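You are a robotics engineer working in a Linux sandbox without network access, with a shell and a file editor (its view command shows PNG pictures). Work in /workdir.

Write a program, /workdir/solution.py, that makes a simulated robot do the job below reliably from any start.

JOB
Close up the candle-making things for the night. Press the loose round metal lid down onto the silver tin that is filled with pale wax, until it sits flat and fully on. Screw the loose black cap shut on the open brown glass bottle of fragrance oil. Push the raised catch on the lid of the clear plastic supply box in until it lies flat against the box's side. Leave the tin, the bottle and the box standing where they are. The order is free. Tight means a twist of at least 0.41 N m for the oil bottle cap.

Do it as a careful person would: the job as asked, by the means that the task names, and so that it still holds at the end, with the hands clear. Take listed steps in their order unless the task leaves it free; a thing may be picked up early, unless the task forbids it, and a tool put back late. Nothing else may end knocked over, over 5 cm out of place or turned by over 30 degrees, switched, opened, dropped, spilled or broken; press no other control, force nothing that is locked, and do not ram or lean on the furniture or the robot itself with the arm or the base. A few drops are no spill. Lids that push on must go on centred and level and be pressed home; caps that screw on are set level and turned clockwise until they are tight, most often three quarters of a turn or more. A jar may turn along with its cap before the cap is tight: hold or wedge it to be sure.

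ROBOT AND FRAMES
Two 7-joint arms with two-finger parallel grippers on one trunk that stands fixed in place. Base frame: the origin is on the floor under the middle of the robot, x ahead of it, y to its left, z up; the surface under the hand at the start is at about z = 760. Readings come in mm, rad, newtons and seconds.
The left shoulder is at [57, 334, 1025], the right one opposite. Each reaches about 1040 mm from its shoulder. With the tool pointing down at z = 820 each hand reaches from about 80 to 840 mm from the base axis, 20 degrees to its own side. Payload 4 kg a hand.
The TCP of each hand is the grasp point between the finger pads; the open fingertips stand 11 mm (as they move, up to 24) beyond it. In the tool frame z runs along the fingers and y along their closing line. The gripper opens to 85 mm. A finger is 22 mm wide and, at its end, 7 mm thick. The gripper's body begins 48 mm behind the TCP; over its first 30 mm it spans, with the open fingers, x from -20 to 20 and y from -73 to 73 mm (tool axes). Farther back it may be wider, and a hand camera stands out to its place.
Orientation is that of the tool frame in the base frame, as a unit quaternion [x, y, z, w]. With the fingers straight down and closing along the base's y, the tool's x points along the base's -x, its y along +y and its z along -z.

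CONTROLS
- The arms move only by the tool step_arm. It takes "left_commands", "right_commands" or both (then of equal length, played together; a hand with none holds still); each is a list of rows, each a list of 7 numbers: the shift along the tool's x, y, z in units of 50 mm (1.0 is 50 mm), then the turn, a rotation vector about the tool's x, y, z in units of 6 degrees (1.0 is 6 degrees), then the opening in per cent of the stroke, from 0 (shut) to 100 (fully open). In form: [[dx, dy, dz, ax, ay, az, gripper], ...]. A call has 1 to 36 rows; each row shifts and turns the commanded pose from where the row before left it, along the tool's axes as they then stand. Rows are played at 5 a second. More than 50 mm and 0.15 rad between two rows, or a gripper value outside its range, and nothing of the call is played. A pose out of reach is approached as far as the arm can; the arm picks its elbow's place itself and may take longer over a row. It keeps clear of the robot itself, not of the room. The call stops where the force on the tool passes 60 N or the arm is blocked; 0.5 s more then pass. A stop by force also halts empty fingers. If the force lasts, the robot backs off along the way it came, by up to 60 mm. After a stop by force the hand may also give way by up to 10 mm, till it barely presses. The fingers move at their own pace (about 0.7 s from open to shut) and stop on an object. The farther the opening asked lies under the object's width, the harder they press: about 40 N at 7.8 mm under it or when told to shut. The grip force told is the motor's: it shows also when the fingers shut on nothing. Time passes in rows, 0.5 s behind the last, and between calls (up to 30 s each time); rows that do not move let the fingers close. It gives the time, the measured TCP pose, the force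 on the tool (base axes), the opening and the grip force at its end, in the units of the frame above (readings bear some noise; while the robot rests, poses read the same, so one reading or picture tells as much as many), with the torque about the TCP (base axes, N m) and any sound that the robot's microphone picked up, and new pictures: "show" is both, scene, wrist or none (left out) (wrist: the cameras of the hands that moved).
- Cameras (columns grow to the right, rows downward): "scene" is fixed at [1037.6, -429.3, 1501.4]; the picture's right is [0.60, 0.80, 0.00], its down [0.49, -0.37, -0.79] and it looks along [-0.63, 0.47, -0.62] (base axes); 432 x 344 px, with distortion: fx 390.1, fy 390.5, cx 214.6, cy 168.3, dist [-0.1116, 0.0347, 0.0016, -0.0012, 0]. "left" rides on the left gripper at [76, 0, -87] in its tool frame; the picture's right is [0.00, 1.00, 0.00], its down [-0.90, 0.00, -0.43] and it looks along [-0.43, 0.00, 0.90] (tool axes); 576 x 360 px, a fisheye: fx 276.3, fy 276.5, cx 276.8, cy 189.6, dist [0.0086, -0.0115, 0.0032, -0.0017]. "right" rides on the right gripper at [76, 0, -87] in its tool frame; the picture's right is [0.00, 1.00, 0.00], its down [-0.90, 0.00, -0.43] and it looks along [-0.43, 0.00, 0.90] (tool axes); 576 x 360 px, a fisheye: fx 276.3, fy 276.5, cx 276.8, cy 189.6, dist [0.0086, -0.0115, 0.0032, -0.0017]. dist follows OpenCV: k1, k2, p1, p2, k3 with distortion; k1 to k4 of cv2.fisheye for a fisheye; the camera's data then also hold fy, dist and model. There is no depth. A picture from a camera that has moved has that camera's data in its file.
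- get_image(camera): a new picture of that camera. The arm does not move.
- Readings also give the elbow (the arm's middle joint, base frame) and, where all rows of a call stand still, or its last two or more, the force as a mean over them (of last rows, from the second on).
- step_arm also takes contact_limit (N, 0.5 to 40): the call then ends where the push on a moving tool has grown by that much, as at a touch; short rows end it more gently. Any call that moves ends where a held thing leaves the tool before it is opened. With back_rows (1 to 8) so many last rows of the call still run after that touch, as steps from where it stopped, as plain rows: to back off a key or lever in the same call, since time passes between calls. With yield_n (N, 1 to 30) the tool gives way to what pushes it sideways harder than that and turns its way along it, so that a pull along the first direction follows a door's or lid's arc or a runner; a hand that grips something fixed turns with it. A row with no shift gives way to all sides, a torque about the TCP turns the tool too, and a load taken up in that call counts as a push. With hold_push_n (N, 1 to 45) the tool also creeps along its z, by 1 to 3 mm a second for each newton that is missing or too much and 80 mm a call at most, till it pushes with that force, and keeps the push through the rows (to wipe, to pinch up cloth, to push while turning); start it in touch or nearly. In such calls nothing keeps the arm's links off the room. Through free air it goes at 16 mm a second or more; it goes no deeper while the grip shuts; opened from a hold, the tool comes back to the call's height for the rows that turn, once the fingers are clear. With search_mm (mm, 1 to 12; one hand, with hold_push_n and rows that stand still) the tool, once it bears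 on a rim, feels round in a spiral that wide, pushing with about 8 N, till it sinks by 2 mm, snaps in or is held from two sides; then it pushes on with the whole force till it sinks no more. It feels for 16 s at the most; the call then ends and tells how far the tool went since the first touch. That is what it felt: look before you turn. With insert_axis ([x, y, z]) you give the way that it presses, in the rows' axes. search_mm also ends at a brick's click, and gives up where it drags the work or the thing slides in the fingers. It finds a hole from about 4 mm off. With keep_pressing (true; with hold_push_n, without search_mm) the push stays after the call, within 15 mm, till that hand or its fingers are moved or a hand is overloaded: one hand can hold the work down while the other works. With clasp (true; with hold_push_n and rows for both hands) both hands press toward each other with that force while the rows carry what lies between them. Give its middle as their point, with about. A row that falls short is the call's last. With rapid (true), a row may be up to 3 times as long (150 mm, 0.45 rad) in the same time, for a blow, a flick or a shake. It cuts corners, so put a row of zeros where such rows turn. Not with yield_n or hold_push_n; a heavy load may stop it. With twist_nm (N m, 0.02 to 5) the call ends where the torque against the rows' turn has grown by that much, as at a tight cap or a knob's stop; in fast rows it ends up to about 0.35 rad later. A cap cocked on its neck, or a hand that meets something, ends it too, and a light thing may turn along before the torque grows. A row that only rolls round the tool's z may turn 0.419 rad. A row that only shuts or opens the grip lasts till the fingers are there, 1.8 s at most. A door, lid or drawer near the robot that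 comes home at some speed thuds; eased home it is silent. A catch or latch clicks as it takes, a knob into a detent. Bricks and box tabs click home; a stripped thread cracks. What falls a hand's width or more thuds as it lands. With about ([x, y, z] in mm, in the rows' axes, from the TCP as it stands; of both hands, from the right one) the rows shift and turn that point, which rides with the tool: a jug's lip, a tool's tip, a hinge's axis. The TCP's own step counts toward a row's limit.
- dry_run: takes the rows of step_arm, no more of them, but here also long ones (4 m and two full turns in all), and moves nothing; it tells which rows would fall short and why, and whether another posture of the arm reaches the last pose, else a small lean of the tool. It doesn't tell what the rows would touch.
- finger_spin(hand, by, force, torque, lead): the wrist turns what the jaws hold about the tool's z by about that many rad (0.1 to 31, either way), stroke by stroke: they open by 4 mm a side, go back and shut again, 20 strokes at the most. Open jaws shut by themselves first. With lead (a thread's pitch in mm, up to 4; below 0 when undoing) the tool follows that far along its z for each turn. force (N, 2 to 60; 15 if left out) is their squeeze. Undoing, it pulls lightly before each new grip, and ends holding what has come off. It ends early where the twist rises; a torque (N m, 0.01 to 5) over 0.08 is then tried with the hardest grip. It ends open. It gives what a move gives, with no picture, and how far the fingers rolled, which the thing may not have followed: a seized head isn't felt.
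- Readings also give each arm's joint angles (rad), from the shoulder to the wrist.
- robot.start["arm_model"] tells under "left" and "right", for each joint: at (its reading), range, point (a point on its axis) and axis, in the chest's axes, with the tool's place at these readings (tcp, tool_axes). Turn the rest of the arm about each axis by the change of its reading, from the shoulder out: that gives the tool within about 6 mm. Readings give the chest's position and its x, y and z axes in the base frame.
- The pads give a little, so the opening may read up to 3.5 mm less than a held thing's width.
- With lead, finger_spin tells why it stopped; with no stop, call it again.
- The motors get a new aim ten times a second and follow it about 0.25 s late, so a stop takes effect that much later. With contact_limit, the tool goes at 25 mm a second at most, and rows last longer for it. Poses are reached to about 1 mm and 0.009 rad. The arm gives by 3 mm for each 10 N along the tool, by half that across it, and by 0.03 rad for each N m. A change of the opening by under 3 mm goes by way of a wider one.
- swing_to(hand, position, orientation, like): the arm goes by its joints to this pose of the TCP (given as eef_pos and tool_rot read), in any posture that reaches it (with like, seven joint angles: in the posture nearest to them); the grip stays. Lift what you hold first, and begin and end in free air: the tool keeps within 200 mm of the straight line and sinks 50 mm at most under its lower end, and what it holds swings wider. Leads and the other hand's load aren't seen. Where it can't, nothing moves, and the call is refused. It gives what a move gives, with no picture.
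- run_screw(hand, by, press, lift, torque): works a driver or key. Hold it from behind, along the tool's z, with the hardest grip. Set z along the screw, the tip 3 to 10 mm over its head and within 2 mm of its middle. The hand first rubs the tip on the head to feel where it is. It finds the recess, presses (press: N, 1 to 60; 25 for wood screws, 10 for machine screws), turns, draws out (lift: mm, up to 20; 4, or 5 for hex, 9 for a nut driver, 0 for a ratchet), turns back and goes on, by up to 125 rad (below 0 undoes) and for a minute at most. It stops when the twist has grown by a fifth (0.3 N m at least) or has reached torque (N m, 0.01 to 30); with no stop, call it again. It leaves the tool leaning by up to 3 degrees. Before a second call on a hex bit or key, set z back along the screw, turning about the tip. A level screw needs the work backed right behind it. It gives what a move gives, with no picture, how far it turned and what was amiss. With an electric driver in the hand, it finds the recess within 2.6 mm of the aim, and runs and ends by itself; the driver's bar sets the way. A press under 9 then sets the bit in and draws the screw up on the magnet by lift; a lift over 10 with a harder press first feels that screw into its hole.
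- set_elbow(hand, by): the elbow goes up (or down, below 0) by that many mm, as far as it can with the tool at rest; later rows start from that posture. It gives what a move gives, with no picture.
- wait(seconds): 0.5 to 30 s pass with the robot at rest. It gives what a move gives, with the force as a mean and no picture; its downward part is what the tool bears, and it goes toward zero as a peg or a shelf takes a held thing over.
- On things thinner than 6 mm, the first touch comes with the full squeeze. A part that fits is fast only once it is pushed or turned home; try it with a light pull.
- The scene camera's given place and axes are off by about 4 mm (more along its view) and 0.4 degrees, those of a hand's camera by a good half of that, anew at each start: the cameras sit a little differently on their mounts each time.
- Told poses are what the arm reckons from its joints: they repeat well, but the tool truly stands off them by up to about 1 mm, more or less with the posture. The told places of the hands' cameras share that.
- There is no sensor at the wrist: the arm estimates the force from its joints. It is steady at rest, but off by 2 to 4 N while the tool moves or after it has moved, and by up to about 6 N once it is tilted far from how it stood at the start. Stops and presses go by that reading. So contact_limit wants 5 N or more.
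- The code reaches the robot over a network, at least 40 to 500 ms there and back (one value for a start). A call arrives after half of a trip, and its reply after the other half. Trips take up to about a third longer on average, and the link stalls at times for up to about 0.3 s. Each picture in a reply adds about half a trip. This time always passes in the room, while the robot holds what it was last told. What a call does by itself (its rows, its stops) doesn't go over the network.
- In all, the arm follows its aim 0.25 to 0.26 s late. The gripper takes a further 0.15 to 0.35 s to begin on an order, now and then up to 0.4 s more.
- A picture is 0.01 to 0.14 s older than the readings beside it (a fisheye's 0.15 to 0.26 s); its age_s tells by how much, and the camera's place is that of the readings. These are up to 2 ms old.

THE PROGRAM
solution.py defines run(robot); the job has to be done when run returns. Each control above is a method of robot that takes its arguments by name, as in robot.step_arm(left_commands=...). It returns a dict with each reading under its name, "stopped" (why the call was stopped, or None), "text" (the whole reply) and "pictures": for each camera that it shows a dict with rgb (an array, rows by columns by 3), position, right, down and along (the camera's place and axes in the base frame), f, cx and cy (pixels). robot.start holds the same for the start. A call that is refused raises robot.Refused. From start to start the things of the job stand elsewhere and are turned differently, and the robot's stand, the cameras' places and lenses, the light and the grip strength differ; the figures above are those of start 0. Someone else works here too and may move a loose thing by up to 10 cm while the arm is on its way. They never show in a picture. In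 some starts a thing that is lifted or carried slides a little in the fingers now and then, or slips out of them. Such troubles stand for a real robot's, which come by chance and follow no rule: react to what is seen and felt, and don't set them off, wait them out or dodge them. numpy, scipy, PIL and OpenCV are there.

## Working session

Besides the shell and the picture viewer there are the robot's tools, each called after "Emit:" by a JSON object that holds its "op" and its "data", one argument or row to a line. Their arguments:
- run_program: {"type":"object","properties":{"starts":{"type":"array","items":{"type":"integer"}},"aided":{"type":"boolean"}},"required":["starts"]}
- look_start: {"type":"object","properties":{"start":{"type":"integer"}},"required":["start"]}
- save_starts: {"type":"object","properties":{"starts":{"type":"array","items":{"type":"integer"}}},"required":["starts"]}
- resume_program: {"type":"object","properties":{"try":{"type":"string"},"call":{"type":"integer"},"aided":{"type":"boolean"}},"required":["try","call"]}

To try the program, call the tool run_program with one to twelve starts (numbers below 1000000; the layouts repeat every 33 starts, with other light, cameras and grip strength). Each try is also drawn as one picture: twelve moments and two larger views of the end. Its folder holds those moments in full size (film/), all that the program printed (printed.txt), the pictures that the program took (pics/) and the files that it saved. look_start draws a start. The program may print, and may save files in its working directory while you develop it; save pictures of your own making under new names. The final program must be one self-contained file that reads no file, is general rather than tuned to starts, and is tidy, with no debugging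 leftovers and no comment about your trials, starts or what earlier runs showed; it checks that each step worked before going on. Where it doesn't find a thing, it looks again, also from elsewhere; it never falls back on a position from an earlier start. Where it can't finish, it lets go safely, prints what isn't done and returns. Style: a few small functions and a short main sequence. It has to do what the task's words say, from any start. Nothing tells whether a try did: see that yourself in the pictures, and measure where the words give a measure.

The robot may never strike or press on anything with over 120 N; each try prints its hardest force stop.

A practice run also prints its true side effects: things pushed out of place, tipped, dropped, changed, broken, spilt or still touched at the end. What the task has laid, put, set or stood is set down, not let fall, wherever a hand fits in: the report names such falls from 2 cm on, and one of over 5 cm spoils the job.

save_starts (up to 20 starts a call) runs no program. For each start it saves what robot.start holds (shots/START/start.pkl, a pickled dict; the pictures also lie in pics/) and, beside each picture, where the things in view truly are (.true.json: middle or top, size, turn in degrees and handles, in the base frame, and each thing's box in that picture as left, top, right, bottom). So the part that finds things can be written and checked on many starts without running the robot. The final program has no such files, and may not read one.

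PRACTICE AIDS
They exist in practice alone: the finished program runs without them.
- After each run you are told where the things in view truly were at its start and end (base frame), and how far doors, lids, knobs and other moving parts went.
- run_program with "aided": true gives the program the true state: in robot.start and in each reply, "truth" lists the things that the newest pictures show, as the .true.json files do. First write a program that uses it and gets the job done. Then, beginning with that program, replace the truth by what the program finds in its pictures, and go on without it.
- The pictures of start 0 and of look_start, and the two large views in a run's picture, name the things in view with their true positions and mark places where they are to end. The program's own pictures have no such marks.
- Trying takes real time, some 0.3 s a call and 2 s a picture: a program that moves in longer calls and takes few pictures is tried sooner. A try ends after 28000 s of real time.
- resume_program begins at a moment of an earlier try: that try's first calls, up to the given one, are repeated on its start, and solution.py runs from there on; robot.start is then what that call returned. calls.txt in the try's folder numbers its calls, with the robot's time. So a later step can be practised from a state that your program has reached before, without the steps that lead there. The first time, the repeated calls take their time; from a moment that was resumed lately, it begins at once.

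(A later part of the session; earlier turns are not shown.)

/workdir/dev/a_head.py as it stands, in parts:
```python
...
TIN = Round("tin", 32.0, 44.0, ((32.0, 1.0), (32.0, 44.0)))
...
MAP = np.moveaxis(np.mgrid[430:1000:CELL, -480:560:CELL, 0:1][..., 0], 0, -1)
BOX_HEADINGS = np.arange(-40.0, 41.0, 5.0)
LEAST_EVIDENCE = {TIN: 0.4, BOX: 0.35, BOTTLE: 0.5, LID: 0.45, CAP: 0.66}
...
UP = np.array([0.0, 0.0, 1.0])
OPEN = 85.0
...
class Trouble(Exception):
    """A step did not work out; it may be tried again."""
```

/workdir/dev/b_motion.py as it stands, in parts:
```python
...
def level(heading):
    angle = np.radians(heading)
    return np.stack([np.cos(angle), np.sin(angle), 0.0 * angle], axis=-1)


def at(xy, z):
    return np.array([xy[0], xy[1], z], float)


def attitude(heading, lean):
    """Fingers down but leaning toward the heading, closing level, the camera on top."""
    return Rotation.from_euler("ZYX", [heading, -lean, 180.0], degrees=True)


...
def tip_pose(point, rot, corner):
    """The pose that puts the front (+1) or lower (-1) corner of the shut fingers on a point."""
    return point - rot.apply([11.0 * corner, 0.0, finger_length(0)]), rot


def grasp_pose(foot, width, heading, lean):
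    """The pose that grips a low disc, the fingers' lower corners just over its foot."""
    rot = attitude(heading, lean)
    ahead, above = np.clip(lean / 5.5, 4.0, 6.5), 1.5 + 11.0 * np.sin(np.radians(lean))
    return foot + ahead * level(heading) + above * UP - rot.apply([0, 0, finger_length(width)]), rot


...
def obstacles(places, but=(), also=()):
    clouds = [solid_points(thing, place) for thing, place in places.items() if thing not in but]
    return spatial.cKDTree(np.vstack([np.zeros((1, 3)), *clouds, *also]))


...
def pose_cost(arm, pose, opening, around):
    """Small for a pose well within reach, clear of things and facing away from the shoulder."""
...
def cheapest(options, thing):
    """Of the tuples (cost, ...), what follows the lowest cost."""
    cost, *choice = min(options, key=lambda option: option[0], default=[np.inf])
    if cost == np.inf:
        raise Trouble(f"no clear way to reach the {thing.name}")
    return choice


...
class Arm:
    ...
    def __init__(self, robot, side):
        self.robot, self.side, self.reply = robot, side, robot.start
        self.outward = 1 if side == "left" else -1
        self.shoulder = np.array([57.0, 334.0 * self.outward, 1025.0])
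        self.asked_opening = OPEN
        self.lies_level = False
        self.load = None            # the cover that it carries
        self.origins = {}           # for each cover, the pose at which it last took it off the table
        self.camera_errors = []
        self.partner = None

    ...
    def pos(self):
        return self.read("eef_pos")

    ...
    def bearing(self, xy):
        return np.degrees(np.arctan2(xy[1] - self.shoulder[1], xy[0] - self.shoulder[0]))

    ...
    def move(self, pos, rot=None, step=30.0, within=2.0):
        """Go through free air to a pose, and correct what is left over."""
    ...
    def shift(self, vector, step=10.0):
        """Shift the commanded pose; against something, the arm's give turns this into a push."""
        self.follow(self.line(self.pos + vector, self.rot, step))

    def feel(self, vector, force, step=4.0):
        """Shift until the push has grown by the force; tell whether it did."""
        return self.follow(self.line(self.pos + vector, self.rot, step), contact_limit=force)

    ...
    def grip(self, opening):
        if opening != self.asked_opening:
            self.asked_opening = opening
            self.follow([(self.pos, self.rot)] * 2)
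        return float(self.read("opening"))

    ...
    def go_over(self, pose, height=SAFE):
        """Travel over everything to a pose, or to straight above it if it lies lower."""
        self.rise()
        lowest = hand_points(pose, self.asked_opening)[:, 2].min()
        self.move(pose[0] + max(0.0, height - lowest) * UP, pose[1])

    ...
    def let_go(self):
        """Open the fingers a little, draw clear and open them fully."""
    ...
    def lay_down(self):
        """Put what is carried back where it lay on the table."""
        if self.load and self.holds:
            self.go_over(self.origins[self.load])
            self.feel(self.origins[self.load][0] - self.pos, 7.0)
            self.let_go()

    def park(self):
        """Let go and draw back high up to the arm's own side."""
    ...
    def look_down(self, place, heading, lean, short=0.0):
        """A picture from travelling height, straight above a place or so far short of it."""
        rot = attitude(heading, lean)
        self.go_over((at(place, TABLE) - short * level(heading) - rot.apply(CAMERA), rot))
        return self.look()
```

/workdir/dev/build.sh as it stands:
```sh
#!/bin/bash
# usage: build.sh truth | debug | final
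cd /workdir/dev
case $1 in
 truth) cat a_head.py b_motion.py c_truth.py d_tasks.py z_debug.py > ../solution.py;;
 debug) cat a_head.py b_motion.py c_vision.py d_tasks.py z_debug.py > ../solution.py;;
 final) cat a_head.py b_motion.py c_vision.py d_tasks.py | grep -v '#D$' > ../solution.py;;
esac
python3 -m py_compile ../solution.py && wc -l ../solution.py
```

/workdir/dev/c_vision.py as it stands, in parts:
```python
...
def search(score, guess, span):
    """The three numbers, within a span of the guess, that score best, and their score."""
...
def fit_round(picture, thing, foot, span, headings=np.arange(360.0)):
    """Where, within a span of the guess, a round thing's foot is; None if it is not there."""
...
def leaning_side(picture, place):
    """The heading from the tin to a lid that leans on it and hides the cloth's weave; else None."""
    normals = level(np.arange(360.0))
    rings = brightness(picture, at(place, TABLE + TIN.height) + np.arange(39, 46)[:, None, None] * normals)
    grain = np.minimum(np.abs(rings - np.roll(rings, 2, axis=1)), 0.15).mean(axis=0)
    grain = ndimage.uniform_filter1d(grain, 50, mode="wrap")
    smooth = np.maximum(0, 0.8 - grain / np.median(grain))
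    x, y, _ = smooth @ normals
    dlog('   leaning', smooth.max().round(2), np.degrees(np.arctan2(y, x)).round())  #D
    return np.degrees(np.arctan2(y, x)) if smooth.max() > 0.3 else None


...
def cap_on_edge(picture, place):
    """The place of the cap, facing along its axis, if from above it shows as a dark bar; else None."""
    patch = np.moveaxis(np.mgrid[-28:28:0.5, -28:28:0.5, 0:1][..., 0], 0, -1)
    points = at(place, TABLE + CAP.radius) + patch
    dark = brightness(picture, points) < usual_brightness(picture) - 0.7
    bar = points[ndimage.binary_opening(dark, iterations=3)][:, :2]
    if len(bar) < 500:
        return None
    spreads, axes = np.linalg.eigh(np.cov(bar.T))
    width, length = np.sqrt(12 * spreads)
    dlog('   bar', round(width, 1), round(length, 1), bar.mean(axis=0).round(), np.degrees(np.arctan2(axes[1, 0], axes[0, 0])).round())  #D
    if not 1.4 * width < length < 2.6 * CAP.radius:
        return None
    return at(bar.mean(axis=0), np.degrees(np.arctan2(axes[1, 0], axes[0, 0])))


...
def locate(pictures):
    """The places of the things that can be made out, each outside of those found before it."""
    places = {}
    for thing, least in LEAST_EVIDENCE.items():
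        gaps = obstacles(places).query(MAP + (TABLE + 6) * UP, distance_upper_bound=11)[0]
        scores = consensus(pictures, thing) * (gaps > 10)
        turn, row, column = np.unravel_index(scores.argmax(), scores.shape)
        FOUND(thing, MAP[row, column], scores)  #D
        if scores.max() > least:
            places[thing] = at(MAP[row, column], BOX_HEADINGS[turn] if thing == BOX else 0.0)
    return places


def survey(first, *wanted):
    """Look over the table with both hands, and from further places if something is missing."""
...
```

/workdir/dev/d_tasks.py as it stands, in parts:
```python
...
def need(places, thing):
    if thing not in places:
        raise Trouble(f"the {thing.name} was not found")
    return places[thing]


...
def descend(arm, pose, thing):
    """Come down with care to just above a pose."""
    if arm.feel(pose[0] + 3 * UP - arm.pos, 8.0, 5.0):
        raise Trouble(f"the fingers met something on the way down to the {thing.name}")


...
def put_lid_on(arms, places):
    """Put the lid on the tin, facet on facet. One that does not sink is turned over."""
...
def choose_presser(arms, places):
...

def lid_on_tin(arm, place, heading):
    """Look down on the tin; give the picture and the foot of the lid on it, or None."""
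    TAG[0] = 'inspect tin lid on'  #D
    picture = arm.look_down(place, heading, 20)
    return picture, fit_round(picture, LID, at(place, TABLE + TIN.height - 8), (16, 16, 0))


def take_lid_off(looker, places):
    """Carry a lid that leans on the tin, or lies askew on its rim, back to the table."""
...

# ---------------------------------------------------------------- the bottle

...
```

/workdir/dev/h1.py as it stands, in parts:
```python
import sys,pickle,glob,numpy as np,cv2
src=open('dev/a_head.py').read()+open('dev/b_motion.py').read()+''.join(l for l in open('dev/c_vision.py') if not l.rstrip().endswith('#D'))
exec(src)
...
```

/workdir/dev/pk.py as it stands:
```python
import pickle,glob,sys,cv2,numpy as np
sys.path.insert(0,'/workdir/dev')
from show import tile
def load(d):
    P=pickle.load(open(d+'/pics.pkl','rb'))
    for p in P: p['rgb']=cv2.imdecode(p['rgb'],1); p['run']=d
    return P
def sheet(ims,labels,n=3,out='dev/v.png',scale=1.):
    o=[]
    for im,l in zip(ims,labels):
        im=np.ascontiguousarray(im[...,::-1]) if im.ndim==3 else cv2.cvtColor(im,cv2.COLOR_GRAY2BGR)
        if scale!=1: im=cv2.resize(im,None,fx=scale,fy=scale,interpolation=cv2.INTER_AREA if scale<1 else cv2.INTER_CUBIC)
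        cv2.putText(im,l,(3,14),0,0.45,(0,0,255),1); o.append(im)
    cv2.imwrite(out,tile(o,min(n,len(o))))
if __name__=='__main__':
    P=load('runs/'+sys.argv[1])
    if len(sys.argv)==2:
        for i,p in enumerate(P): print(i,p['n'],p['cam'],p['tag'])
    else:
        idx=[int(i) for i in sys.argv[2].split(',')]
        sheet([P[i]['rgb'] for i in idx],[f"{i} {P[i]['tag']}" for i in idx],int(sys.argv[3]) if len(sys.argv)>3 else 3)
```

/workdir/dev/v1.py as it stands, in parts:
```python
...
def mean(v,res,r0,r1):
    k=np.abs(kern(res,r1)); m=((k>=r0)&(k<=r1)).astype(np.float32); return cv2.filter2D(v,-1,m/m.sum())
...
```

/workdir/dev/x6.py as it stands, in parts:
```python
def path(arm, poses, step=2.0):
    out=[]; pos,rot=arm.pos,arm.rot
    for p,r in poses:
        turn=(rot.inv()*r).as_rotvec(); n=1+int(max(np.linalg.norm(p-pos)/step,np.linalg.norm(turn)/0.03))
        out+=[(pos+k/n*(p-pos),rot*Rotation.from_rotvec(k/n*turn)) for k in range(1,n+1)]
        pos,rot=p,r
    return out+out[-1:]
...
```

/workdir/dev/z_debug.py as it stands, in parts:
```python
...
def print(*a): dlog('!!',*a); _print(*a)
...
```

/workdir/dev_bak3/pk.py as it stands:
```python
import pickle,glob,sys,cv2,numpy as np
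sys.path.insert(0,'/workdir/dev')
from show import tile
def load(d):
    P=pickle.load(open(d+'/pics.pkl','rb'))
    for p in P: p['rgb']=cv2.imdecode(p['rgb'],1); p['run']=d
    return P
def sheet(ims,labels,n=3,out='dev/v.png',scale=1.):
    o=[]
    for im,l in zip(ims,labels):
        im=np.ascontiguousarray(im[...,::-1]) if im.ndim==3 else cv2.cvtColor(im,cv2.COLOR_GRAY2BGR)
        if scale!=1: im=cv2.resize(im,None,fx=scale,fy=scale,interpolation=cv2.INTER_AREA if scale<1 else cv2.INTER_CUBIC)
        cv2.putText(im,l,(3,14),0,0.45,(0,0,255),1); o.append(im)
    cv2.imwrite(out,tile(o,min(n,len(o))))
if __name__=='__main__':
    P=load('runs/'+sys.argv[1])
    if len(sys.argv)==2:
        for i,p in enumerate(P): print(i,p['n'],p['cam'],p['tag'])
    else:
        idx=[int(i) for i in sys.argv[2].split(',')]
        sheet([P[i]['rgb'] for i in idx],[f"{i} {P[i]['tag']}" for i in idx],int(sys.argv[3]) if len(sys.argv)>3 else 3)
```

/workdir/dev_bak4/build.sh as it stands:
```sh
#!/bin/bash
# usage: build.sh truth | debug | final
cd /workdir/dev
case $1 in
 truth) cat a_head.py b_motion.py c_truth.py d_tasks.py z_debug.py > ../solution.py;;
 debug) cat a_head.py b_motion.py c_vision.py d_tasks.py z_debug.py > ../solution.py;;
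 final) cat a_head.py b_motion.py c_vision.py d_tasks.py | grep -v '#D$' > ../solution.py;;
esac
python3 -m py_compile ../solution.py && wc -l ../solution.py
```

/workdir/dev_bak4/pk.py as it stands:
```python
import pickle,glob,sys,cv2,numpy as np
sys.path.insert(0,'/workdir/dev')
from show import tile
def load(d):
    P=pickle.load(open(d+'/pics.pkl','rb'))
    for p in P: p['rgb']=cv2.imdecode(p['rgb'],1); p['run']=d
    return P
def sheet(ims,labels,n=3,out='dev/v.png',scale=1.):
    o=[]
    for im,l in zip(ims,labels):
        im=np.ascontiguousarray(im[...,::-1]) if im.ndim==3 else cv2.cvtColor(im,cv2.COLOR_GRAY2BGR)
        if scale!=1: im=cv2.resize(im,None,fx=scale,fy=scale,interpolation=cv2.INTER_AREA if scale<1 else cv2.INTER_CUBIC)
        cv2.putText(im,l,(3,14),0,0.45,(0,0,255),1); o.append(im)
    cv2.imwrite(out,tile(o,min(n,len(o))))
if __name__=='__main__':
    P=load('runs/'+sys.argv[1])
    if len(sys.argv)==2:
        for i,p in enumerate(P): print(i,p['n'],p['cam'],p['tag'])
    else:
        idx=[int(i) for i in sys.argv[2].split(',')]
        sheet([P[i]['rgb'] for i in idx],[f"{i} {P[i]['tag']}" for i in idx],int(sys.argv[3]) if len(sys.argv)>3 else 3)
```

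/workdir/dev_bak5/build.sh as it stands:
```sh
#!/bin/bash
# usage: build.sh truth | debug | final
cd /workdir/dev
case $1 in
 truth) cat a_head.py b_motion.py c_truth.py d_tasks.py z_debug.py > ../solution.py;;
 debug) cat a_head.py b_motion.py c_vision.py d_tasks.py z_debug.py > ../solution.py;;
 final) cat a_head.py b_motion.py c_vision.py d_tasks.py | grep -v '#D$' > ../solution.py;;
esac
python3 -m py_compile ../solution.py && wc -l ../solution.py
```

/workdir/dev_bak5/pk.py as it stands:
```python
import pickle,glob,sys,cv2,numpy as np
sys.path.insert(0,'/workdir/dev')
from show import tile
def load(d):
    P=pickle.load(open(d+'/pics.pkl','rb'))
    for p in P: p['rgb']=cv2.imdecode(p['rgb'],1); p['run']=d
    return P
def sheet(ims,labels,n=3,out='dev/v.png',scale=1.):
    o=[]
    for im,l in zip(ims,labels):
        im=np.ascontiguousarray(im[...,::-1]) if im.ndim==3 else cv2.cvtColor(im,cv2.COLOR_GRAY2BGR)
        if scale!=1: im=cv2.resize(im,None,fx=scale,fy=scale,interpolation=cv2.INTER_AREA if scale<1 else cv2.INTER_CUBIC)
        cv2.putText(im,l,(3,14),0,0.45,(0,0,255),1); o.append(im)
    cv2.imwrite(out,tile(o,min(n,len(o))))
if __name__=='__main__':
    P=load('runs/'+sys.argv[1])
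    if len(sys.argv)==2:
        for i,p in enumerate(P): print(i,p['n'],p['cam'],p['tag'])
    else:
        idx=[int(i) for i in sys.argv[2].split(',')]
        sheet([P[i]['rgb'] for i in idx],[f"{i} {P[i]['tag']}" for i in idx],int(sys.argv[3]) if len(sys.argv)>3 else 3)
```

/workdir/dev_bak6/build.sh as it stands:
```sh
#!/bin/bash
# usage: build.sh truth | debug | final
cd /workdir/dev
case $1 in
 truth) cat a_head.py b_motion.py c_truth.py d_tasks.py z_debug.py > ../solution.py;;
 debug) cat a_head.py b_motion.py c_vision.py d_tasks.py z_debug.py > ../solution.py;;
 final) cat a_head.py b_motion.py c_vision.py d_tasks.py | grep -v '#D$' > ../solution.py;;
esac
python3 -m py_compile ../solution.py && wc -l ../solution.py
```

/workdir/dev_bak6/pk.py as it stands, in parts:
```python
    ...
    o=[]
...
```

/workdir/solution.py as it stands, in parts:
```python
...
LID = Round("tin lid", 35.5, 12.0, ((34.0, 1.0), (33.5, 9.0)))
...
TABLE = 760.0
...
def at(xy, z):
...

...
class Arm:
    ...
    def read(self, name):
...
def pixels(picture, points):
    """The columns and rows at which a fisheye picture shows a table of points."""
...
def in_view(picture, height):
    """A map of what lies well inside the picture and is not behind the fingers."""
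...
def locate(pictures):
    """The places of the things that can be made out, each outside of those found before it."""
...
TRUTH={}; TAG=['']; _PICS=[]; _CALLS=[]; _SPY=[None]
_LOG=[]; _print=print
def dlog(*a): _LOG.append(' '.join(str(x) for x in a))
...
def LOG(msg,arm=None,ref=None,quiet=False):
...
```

```bash
cd /workdir; cat > /tmp/w.py <<'E'
exec(open('/workdir/solution.py').read())
import sys,glob,time; sys.path.insert(0,'/workdir/dev')
from pk import load,sheet
P=[p for p in load('runs/050_start144') if p['tag']=='survey'][6:20]
TRUTH.update(P[0]['truth'])
pl=locate(P); _print({k.name:v for k,v in pl.items()})
ims=[];labs=[]
for i,p in enumerate(P):
    pt=at(pl[LID],TABLE+12)[None,None]
    c,r=pixels(p,pt)[:,0,0]
    iv=in_view(p,12)[int((pt[0,0,0]-430)/1.5),int((pt[0,0,1]+480)/1.5)]
    if iv:
        im=p['rgb'].copy(); cv2.circle(im,(int(c),int(r)),40,(255,0,0),1); ims.append(im); labs.append(str(i))
sheet(ims,labs,2,scale=0.9)
E
python3 /tmp/w.py
```

```text
{'tin': array([719.5, 184.5,   0. ]), 'supply box': array([ 605.5, -169.5,    0. ]), 'oil bottle': array([619.,  -6.,   0.]), 'bottle cap': array([580. ,  79.5,   0. ])}Traceback (most recent call last):
  File "/tmp/w.py", line 9, in <module>
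    pt=at(pl[LID],TABLE+12)[None,None]
          ~~^^^^^
KeyError: Round(name='tin lid', radius=35.5, height=12.0, rings=((34.0, 1.0), (33.5, 9.0)))
```

View /workdir/dev/v.png

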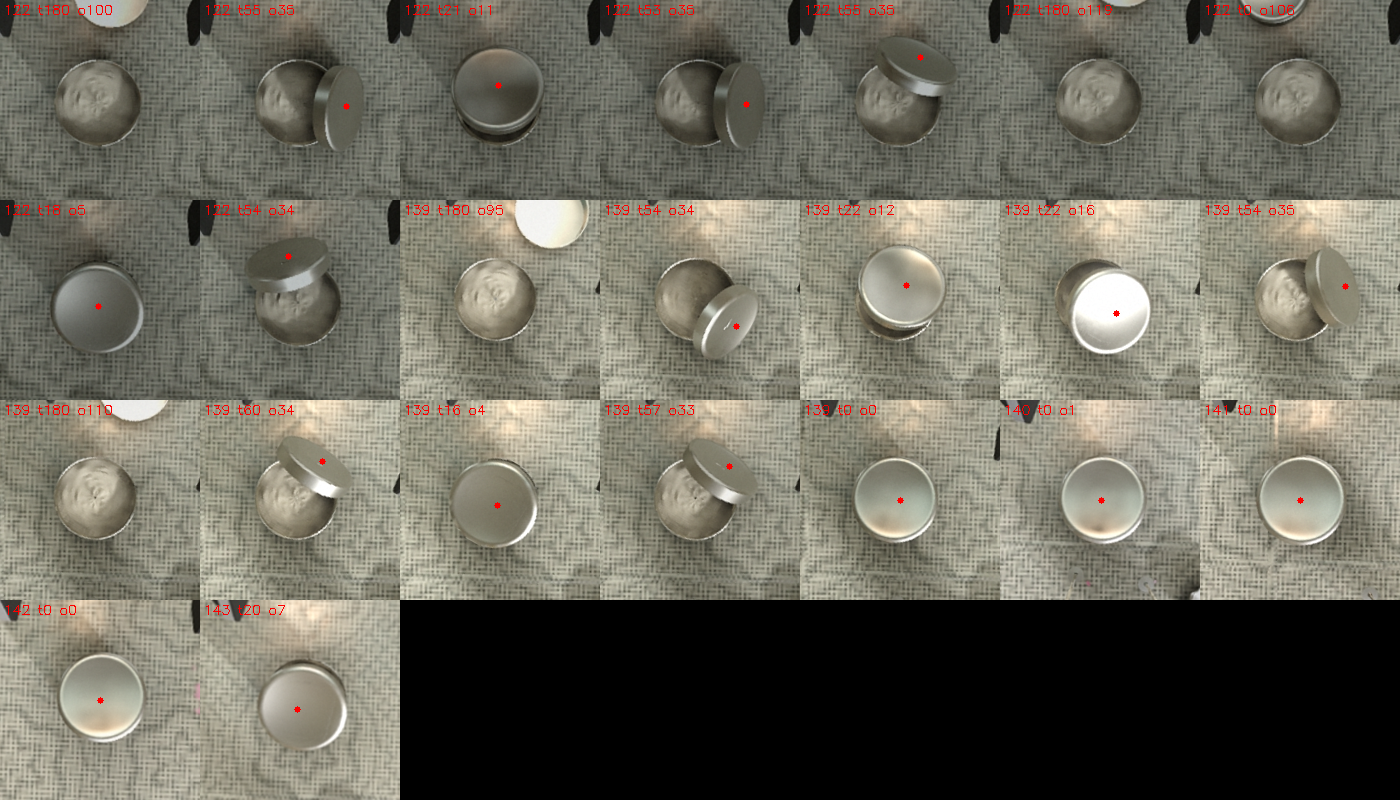

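```bash
cd /workdir; sed -i "s/\[6:20\]/; _print(len(P)); P=P[-14:]/; s/^pl=locate(P);/LEAST_EVIDENCE[LID]=0.3; pl=locate(P);/" /tmp/w.py; python3 /tmp/w.py
```

```text
48
{'tin': array([718. , 184.5,   0. ]), 'supply box': array([ 605.5, -169.5,    0. ]), 'oil bottle': array([619. ,  -7.5,   0. ]), 'tin lid': array([ 976. , -445.5,    0. ]), 'bottle cap': array([580. ,  79.5,   0. ])}
```

View /workdir/dev/v.png

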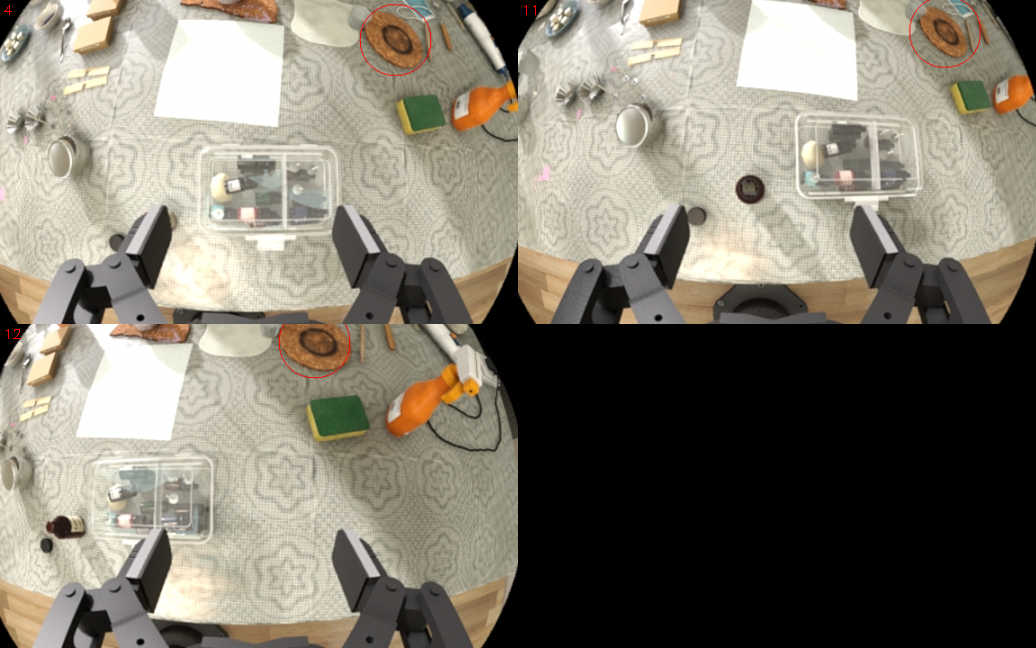

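```bash
cd /workdir; python3 - <<'E'
import re,glob,numpy as np
for name in ('tin','box','bottle','lid','cap'):
    T=[];F=[]
    for f in glob.glob('runs/0[345]*/log.txt'):
        if f<'runs/034': continue
        for l in open(f):
            if l.startswith('survey'):
                m=re.search(r'\| '+name+r' ([\d.]+)/([\d.]+) e(\w+)',l)
                if not m or m[3]=='nan': continue
                (T if float(m[3])<16 else F).append((float(m[1]),int(m[3]),f[5:17]))
    T.sort();F.sort(reverse=True)
    print(name,len(T),'true low',T[:6],'pct',np.percentile([t[0] for t in T],[5,50]));print('   false',len(F),F[:10])
E
```

```text
tin 272 true low [(0.42, 3, '050_start161'), (0.43, 1, '050_start161'), (0.43, 3, '050_start161'), (0.45, 1, '050_start161'), (0.45, 14, '050_start161'), (0.46, 2, '049_start139')] pct [0.5155 0.87  ]
   false 0 []
box 264 true low [(0.49, 3, '048_start137'), (0.5, 3, '038_start128'), (0.5, 3, '048_start137'), (0.5, 6, '038_start128'), (0.51, 2, '048_start143'), (0.51, 11, '038_start127')] pct [0.5415 0.775 ]
   false 8 [(0.49, 18, '048_start137'), (0.49, 18, '048_start137'), (0.49, 17, '048_start137'), (0.49, 17, '048_start137'), (0.49, 17, '048_start137'), (0.48, 50, '048_start137'), (0.48, 18, '048_start137'), (0.48, 17, '048_start137')]
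bottle 272 true low [(0.71, 3, '048_start137'), (0.71, 3, '048_start137'), (0.71, 3, '048_start137'), (0.71, 3, '048_start137'), (0.71, 3, '048_start137'), (0.71, 3, '048_start137')] pct [0.74 0.82]
   false 0 []
lid 153 true low [(0.34, 8, '035_start17/'), (0.35, 8, '035_start17/'), (0.37, 7, '035_start17/'), (0.38, 8, '035_start17/'), (0.52, 1, '045_start127'), (0.55, 1, '038_start124')] pct [0.57 0.63]
   false 119 [(0.46, 680, '050_start144'), (0.46, 679, '050_start144'), (0.45, 681, '050_start144'), (0.33, 45, '038_start129'), (0.33, 44, '038_start129'), (0.3, 355, '048_start143'), (0.3, 355, '048_start143'), (0.3, 355, '048_start143'), (0.29, 355, '048_start143'), (0.29, 354, '048_start143')]
cap 216 true low [(0.73, 6, '047_start126'), (0.79, 0, '043_start118'), (0.8, 2, '044_start122'), (0.81, 2, '047_start118'), (0.81, 3, '047_start118'), (0.82, 3, '045_start125')] pct [0.86 0.96]
   false 56 [(0.59, 328, '038_start124'), (0.54, 357, '038_start128'), (0.54, 356, '038_start128'), (0.54, 330, '038_start124'), (0.52, 356, '038_start128'), (0.51, 269, '038_start122'), (0.5, 474, '048_start137'), (0.5, 473, '048_start137'), (0.5, 125, '048_start142'), (0.49, 475, '048_start137')]
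```

```bash
cd /workdir; grep -E "survey|supply box|!!|tab" runs/048_start137/log.txt | cut -c1-150; grep -h "fit supply box" runs/0[34][89]_*/log.txt | awk '{print $6}' | sort | tr '\n' ' '
```

```text
survey | tin 0.88/0.40 e2 | box 0.84/0.47 e1 | bottle 0.82/0.26 e2 | lid 0.63/0.22 e1 | cap 0.97/0.46 e0
survey | tin 0.87/0.40 e2 | box 0.83/0.44 e1 | bottle 0.82/0.26 e3 | lid 0.63/0.25 e1 | cap 0.98/0.48 e2
survey | tin 0.87/0.39 e2 | box 0.83/0.43 e1 | bottle 0.82/0.26 e3 | lid 0.63/0.22 e1 | cap 0.98/0.48 e0
survey | tin 0.88/0.39 e2 | box 0.83/0.46 e1 | bottle 0.82/0.26 e3 | lid 0.62/0.23 e1 | cap 0.98/0.46 e2
survey | tin 0.87/0.27 e2 | box 0.81/0.47 e1 | bottle 0.82/0.27 e3 | lid 0.21/0.20 e419 | cap 0.98/0.45 e2
survey | tin 0.86/0.24 e2 | box 0.82/0.44 e1 | bottle 0.82/0.27 e3 | lid 0.23/0.22 e414 | cap 0.98/0.48 e2
!! Trouble with pressing the lid on the tin: the tin lid has slipped in the fingers
survey | tin 0.87/0.41 e4 | box 0.83/0.44 e1 | bottle 0.82/0.27 e3 | lid 0.64/0.22 e2 | cap 0.98/0.49 e0
survey | tin 0.86/0.40 e4 | box 0.83/0.43 e1 | bottle 0.71/0.26 e3 | lid 0.64/0.23 e2 | cap 0.50/0.38 e473
   [317] fit supply box 0 0.98 moved [ 0.6  0.1 -0.4] err [-0.4 -0.4 -0.4]
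   [337] fit supply box 0 0.90 moved [ 3.6 -2.1  1.8] err [ 0.3 -0.5 -0.3]
   tab -0.03
survey | tin 0.89/0.40 e2 | box 0.49/0.41 e18 | bottle 0.71/0.26 e3 | lid 0.61/0.23 e2 | cap 0.47/0.37 e475
survey | tin 0.87/0.39 e2 | box 0.49/0.42 e17 | bottle 0.71/0.25 e3 | lid 0.61/0.23 e2 | cap 0.49/0.38 e474
survey | tin 0.87/0.39 e2 | box 0.48/0.45 e50 | bottle 0.71/0.25 e3 | lid 0.63/0.24 e2 | cap 0.49/0.37 e474
survey | tin 0.86/0.40 e2 | box 0.49/0.43 e17 | bottle 0.71/0.27 e3 | lid 0.63/0.23 e2 | cap 0.50/0.37 e474
survey | tin 0.86/0.39 e2 | box 0.49/0.42 e17 | bottle 0.71/0.27 e3 | lid 0.64/0.22 e2 | cap 0.46/0.37 e475
!! Trouble with pressing the lid on the tin: the tin is not where it seemed to be
survey | tin 0.87/0.40 e2 | box 0.50/0.47 e3 | bottle 0.71/0.24 e3 | lid 0.63/0.24 e2 | cap 0.46/0.37 e475
!! Trouble with pressing the lid on the tin: the tin lid has slipped in the fingers
survey | tin 0.84/0.40 e3 | box 0.49/0.40 e18 | bottle 0.71/0.25 e3 | lid 0.63/0.22 e2 | cap 0.48/0.38 e475
survey | tin 0.84/0.26 e3 | box 0.48/0.42 e18 | bottle 0.71/0.25 e3 | lid 0.23/0.21 e418 | cap 0.49/0.37 e475
!! Trouble with pressing the lid on the tin: the left hand was stopped: stopped in row 13 (left hand): the held thing left the tool; the commanded pos
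survey | tin 0.87/0.28 e3 | box 0.49/0.45 e3 | bottle 0.71/0.26 e3 | lid 0.65/0.24 e2 | cap 0.48/0.35 e475
survey | tin 0.87/0.25 e3 | box 0.48/0.46 e17 | bottle 0.72/0.26 e3 | lid 0.22/0.20 e419 | cap 0.49/0.41 e475
0.77 0.78 0.78 0.79 0.79 0.81 0.81 0.81 0.83 0.83 0.83 0.84 0.84 0.85 0.85 0.86 0.86 0.86 0.86 0.86 0.86 0.87 0.90 0.91 0.97 0.97 0.97 0.97 0.97 0.97 0.97 0.98 0.98 0.98 0.98 0.98 0.98 0.98 0.98 0.98 0.98 0.98 0.98 0.98 0.98 0.98 0.98 0.99 
```

```bash
cd /workdir; python3 - <<'E'
def sub(f,a,b):
    s=open(f).read(); assert s.count(a)==1,(f,a,s.count(a)); open(f,'w').write(s.replace(a,b))
sub('dev/a_head.py','''BOX_HEADINGS =''','''SHOULDER = np.array([57.0, 334.0, 1025.0])
IN_REACH = np.hypot(MAP[..., 0] - SHOULDER[0], np.abs(MAP[..., 1]) - SHOULDER[1]) < 890
BOX_HEADINGS =''')
sub('dev/b_motion.py','np.array([57.0, 334.0 * self.outward, 1025.0])','SHOULDER * [1, self.outward, 1]')
sub('dev/c_vision.py','* (gaps > 10)','* (gaps > 10) * IN_REACH')
sub('dev/b_motion.py','''def at(xy, z):''','''def heading_of(vector):
    return np.degrees(np.arctan2(vector[1], vector[0]))


def at(xy, z):''')
sub('dev/b_motion.py','np.degrees(np.arctan2(xy[1] - self.shoulder[1], xy[0] - self.shoulder[0]))','heading_of(at(xy, 0.0) - self.shoulder)')
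sub('dev/c_vision.py','return at(bar.mean(axis=0), np.degrees(np.arctan2(axes[1, 0], axes[0, 0])))','return at(bar.mean(axis=0), heading_of(axes[:, 0]))')
sub('dev/c_vision.py','''    x, y, _ = smooth @ normals
    dlog('   leaning', smooth.max().round(2), np.degrees(np.arctan2(y, x)).round())  #D
    return np.degrees(np.arctan2(y, x)) if smooth.max() > 0.3 else None
''','''    dlog('   leaning', smooth.max().round(2), heading_of(smooth @ normals).round())  #D
    return heading_of(smooth @ normals) if smooth.max() > 0.3 else None
''')
s=open('dev/d_tasks.py').read()
i,j=s.index('def lid_on_tin'),s.index('# ---------------------------------------------------------------- the bottle')
s=s[:i]+'''def take_lid_off(arms, places, foot, downhill):
    """Grip a tilted lid across its slope, so that the tin stays free, and take it back to the table."""
    around, options = obstacles(places, but=(TIN,)), []
    for arm, turn, lean in product(arms, np.r_[-30:31:10, 150:211:10], (20, 32)):
        pose = grasp_pose(foot, 2 * LID.radius, downhill + turn, lean)
        if LID in arm.origins:
            options.append((pose_cost(arm, pose, OPEN, around) + 30 * abs(level(turn)[1]), arm, pose))
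    arm, pose = cheapest(options, LID)
    arm.partner.park()
    arm.let_go()
    arm.go_over(pose)
    descend(arm, pose, LID)
    arm.move(*pose)
    arm.grip(2 * TIN.radius + 1)
    LOG(f'take off {downhill:.0f} {heading_of(pose[1].apply(UP)):.0f} w {arm.read("opening")}', arm)  #D
    arm.load = LID
    arm.lay_down()
    raise Trouble("the lid lay tilted at the tin")


def free_leaning_lid(arm, places, heading):
    TAG[0] = 'leaning'  #D
    picture = arm.look_down(places[TIN], heading, 20)
    foot = fit_round(picture, TIN, at(places[TIN], TABLE), (10, 10, 0))
    side = leaning_side(picture, places[TIN] if foot is None else foot)
    if side is not None:
        take_lid_off((arm, arm.partner), places, at(places[TIN], TABLE + 27) + 37 * level(side), side)


def feel_heights(arm, pose, spots, force):
    """Push down at these offsets from a pose; give how high above it each push is met."""
    heights = []
    for spot in spots:
        arm.move(pose[0] + spot + 24 * UP, pose[1])
        arm.feel(-50 * UP, force, 2.0 if force < 10 else 3.0)
        heights.append(arm.pos[2] - pose[0][2])
        arm.shift((24 - heights[-1]) * UP)
    LOG(f'heights {force} {np.round(heights, 1)}', arm, None, force != 15)  #D
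    return np.array(heights)


def press_lid(arm, places, foot, heading, lean):
    """Press the lid home in the middle, then all round, feeling that it lies low and level."""
    pose = tip_pose(at(foot, TABLE + TIN.height + 3), attitude(heading, lean), -1)
    middle, sides = [np.zeros(3)], level(heading + np.array([180, 90, 270, 0]))
    arm.grip(0.0)
    arm.go_over(pose)
    height, = feel_heights(arm, pose, middle, 7.0)
    if height < -3.5:
        raise Trouble("the lid is not on the tin")
    if height > 4.5:
        downhill = heading_of(-feel_heights(arm, pose, 15 * sides, 7.0) @ sides)
        take_lid_off((arm, arm.partner), places, at(foot, TABLE + TIN.height - 2), downhill)
    feel_heights(arm, pose, middle, 28.0)
    heights = feel_heights(arm, pose, 19 * sides, 15.0)
    if np.abs(heights).max() > 3 or np.ptp(heights) > 1.5:
        raise Trouble("the lid does not sit flat and fully on")


def close_tin(arms):
    places = survey(arms[0], LID)
    need(places, TIN)
    loose = LID in places
    if loose:
        put_lid_on(arms, places)
        del places[LID]
    arm, heading, lean = choose_presser(arms, places)
    arm.partner.park()
    if not loose:
        free_leaning_lid(arm, places, heading)
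    TAG[0] = 'inspect tin lid on'  #D
    picture = arm.look_down(places[TIN], heading, 20)
    foot = fit_round(picture, LID, at(places[TIN], TABLE + TIN.height - 8), (16, 16, 0))
    if foot is None:
        raise Trouble("the lid is not on the tin")
    press_lid(arm, places, foot, heading, lean)


'''+s[j:]
open('dev/d_tasks.py','w').write(s)
E
bash dev/build.sh debug; cat > /tmp/q.py <<'E'
exec(open('/workdir/solution.py').read())
import sys,glob,time; sys.path.insert(0,'/workdir/dev')
from pk import load
class S: n=0
_SPY[0]=S
for d in sorted(glob.glob('runs/049_start*')+glob.glob('runs/050_start*')+glob.glob('runs/0[34]8_start*')):
    for p in load(d):
        if p['tag'] in('drop','inspect tin lid on'):
            TRUTH.update(p['truth']); l,t=p['truth']['tin lid'],p['truth']['lavender tin candle']; c=np.array(l['centre']); off=c-t['centre']; o=heading_of(off)
            pl=at(p['position'],TABLE); f=fit_round(p,TIN,pl,(10,10,0)); g=fit_round(p,LID,pl+36*UP,(16,16,0)); out=[]
            for cen in (pl,pl if f is None else f,pl if g is None else g):
                leaning_side(p,cen); out.append(_LOG[-1].split()[1])
            _print(d[5:],l['tilt'],round(np.hypot(*off[:2])),*out,end=' | ')
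E
python3 /tmp/q.py | sed 's/_start/ /g' | fold -w 220
```

```text
1237 ../solution.py
038 118 0 0 0.0 0.01 0.0 | 038 119 0 0 0.0 0.0 0.0 | 038 120 0 0 0.02 0.0 0.0 | 038 121 0 1 0.02 0.0 0.0 | 038 122 0 1 0.0 0.0 0.0 | 038 123 0 0 0.0 0.0 0.0 | 038 124 0 0 0.08 0.0 0.0 | 038 125 0 0 0.0 0.0 0.0 | 038 126 
0 0 0.0 0.0 0.0 | 038 127 0 0 0.09 0.03 0.02 | 038 128 0 1 0.0 0.0 0.0 | 038 129 0 0 0.0 0.0 0.0 | 048 132 0 0 0.0 0.0 0.0 | 048 133 0 0 0.01 0.04 0.04 | 048 134 0 1 0.01 0.06 0.06 | 048 135 0 1 0.09 0.12 0.12 | 048 136 
0 0 0.03 0.11 0.09 | 048 137 0 0 0.0 0.0 0.0 | 048 138 0 0 0.09 0.13 0.07 | 048 139 0 0 0.0 0.0 0.0 | 048 140 0 1 0.07 0.05 0.06 | 048 141 0 0 0.06 0.05 0.06 | 048 142 0 0 0.0 0.0 0.0 | 048 143 20 7 0.12 0.07 0.1 | 048 1
43 20 9 0.14 0.16 0.19 | 048 143 20 9 0.0 0.0 0.03 | 048 143 21 9 0.01 0.0 0.0 | 048 143 18 9 0.0 0.0 0.0 | 048 143 18 9 0.0 0.0 0.02 | 048 143 18 8 0.0 0.0 0.03 | 048 143 18 8 0.0 0.0 0.01 | 048 143 18 9 0.0 0.01 0.01 |
 048 143 18 8 0.0 0.0 0.02 | 049 122 180 100 0.0 0.0 0.0 | 049 122 55 35 0.64 0.64 0.64 | 049 122 21 11 0.1 0.0 0.0 | 049 122 53 35 0.61 0.6 0.62 | 049 122 55 35 0.58 0.62 0.58 | 049 122 180 119 0.0 0.0 0.0 | 049 122 0 1
06 0.0 0.0 0.0 | 049 122 18 5 0.0 0.0 0.0 | 049 122 54 34 0.6 0.6 0.6 | 049 139 180 95 0.06 0.09 0.06 | 049 139 54 34 0.24 0.48 0.24 | 049 139 22 12 0.18 0.13 0.17 | 049 139 22 16 0.09 0.1 0.04 | 049 139 54 35 0.55 0.68 
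0.55 | 049 139 180 110 0.06 0.07 0.07 | 049 139 60 34 0.57 0.45 0.57 | 049 139 16 4 0.04 0.06 0.01 | 049 139 57 33 0.53 0.56 0.53 | 050 152 23 13 0.0 0.0 0.0 | 050 152 21 13 0.0 0.0 0.0 | 050 152 55 35 0.66 0.69 0.66 | 0
50 152 55 35 0.69 0.69 0.69 | 050 152 18 6 0.0 0.0 0.0 | 050 152 18 7 0.0 0.0 0.0 | 050 152 20 11 0.0 0.0 0.0 | 050 152 20 11 0.0 0.0 0.0 | 050 152 16 4 0.0 0.04 0.05 | 050 152 16 4 0.0 0.01 0.04 | 050 152 45 52 0.64 0.6
3 0.69 | 050 152 44 55 0.58 0.58 0.6 | 050 161 22 12 0.0 0.0 0.0 | 050 161 21 11 0.0 0.0 0.0 | 050 161 55 34 0.7 0.71 0.7 | 050 161 55 34 0.7 0.7 0.7 | 050 161 17 6 0.0 0.0 0.0 | 050 161 17 6 0.0 0.0 0.0 | 050 161 20 11 
0.0 0.01 0.0 | 050 161 20 11 0.0 0.07 0.0 | 050 161 23 15 0.13 0.23 0.24 | 050 161 23 15 0.2 0.14 0.18 | 050 161 55 35 0.71 0.71 0.71 | 050 161 47 45 0.71 0.71 0.71 | 
```

```bash
cd /workdir; sed -i 's/^DROPS=.*/DROPS=[(0,3,0,-9),(0,2,0,0),(-9,3,12,0),(-55,56,0,0),(8,3,0,6),(14,14,0,-8),(0,14,0,12)]/' dev/x15.py; bash dev/build.sh debug; cat dev/x15.py >> solution.py
```

```text
1237 ../solution.py
```

Emit:
{"op": "run_program", "data": {
  "starts": [144,152],
  "aided": true
}}

```text
start 144: the program ran to its end; ended at 518 s after 327 calls; force stops 0; side effects: none; picture: runs/051_start144/film.png
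truly, at the start (base frame, mm): lavender tin candle middle [728.0, 180.0, 782.0], turned -177.0 degrees; fragrance oil bottle middle [621.0, -7.0, 800.0], turned 53.0 degrees; supply box catch middle [598.0, -170.0, 813.0], turned to 80.0 degrees (shut 0.0, open 80.0); tin lid middle [580.0, 250.0, 766.0], turned -90.0 degrees; oil bottle cap middle [580.0, 80.0, 766.0], turned -90.0 degrees; dye bottle middle [638.0, -221.0, 805.0], turned -176.0 degrees; dye bottle cap middle [637.0, -167.0, 805.0], turned -178.0 degrees; dye bottle cap middle [639.0, -239.0, 805.0], turned -176.0 degrees; dye bottle middle [637.0, -149.0, 805.0], turned -178.0 degrees; supply box lid middle [669.0, -170.0, 829.0], turned to -0.0 degrees (shut 0.0, open 115.0); long tealight wick middle [638.0, -98.0, 810.0], turned -90.0 degrees; dye bottle cap middle [627.0, -183.0, 774.0], turned -178.0 degrees; dye bottle middle [629.0, -226.0, 774.0], turned 3.0 degrees; dye bottle middle [627.0, -165.0, 774.0], turned -178.0 degrees; dye bottle cap middle [630.0, -244.0, 774.0], turned 3.0 degrees; long tealight wick middle [672.0, -210.0, 810.0], turned -90.0 degrees
truly, at the end (base frame, mm): lavender tin candle middle [733.0, 180.0, 782.0], turned -177.0 degrees; fragrance oil bottle middle [621.0, -7.0, 800.0], turned 53.0 degrees; supply box catch middle [598.0, -170.0, 813.0], turned to 80.0 degrees (shut 0.0, open 80.0); dye bottle cap middle [639.0, -239.0, 805.0], turned -176.0 degrees; dye bottle middle [638.0, -221.0, 805.0], turned -176.0 degrees; dye bottle cap middle [630.0, -244.0, 774.0], turned 3.0 degrees; dye bottle middle [629.0, -226.0, 774.0], turned 3.0 degrees; supply box lid middle [669.0, -170.0, 829.0], turned to -0.0 degrees (shut 0.0, open 115.0); dye bottle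 cap middle [637.0, -167.0, 805.0], turned -178.0 degrees; long tealight wick middle [672.0, -210.0, 810.0], turned -90.0 degrees; dye bottle cap middle [657.0, -248.0, 774.0], turned 2.0 degrees; dye bottle middle [657.0, -230.0, 774.0], turned 2.0 degrees; dye bottle middle [637.0, -149.0, 805.0], turned -178.0 degrees; dye bottle cap middle [627.0, -183.0, 774.0], turned -178.0 degrees; long tealight wick middle [700.0, -232.0, 810.0], turned -90.0 degrees; lift-out tray middle [670.0, -170.0, 804.0], turned -90.0 degrees
truly, parts that move: supply box catch turns from 0 (shut) to 80 (open) degrees: 80 at the start, 80 to 80 on the way, 80 at the end; supply box lid turns from 0 (shut) to 115 (open) degrees: -0 at the start, -0 to -0 on the way, -0 at the end
the tin was not found
the lid lay tilted at the tin

start 152: the program ran to its end; ended at 840 s after 537 calls; force stops 0; side effects: none; picture: runs/051_start152/film.png
truly, at the start (base frame, mm): lavender tin candle middle [716.0, 150.0, 782.0], turned -167.0 degrees; fragrance oil bottle middle [627.0, -65.0, 800.0], turned -10.0 degrees; supply box catch middle [698.0, -170.0, 813.0], turned to 80.0 degrees (shut 0.0, open 80.0); oil bottle cap middle [680.0, 80.0, 766.0], turned -90.0 degrees; dye bottle cap middle [737.0, -167.0, 805.0], turned -178.0 degrees; dye bottle middle [737.0, -150.0, 805.0], turned -178.0 degrees; dye bottle middle [738.0, -222.0, 805.0], turned -176.0 degrees; tin lid middle [680.0, 250.0, 766.0], turned -90.0 degrees; dye bottle cap middle [739.0, -239.0, 805.0], turned -176.0 degrees; supply box lid middle [769.0, -170.0, 829.0], turned to -0.0 degrees (shut 0.0, open 115.0); long tealight wick middle [738.0, -98.0, 810.0], turned -90.0 degrees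; dye bottle middle [727.0, -166.0, 774.0], turned -178.0 degrees; dye bottle middle [729.0, -227.0, 774.0], turned 3.0 degrees; dye bottle cap middle [730.0, -244.0, 774.0], turned 3.0 degrees; dye bottle cap middle [734.0, -122.0, 774.0], turned 172.0 degrees; dye bottle middle [737.0, -105.0, 774.0], turned 172.0 degrees
truly, at the end (base frame, mm): lavender tin candle middle [715.0, 152.0, 782.0], turned -166.0 degrees; fragrance oil bottle middle [627.0, -65.0, 800.0], turned -10.0 degrees; supply box catch middle [698.0, -170.0, 813.0], turned to 80.0 degrees (shut 0.0, open 80.0); tin lid middle [643.0, 254.0, 766.0], turned 127.0 degrees; dye bottle cap middle [739.0, -239.0, 805.0], turned -176.0 degrees; dye bottle middle [738.0, -222.0, 805.0], turned -176.0 degrees; dye bottle cap middle [730.0, -244.0, 774.0], turned 3.0 degrees; dye bottle middle [729.0, -227.0, 774.0], turned 3.0 degrees; dye bottle cap middle [737.0, -167.0, 805.0], turned -178.0 degrees; dye bottle cap middle [727.0, -183.0, 774.0], turned -178.0 degrees; supply box lid middle [769.0, -170.0, 829.0], turned to -0.0 degrees (shut 0.0, open 115.0); dye bottle cap middle [757.0, -248.0, 774.0], turned 2.0 degrees; dye bottle middle [737.0, -150.0, 805.0], turned -178.0 degrees; long tealight wick middle [772.0, -210.0, 810.0], turned -90.0 degrees; dye bottle middle [757.0, -231.0, 774.0], turned 2.0 degrees; dye bottle middle [727.0, -166.0, 774.0], turned -178.0 degrees
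truly, parts that move: supply box catch turns from 0 (shut) to 80 (open) degrees: 80 at the start, 80 to 80 on the way, 80 at the end; supply box lid turns from 0 (shut) to 115 (open) degrees: -0 at the start, -0 to -0 on the way, -0 at the end
the lid lay tilted at the tin
the lid lay tilted at the tin
the lid lay tilted at the tin
the lid lay tilted at the tin
the lid lay tilted at the tin
the lid lay tilted at the tin
the lid lay tilted at the tin
```

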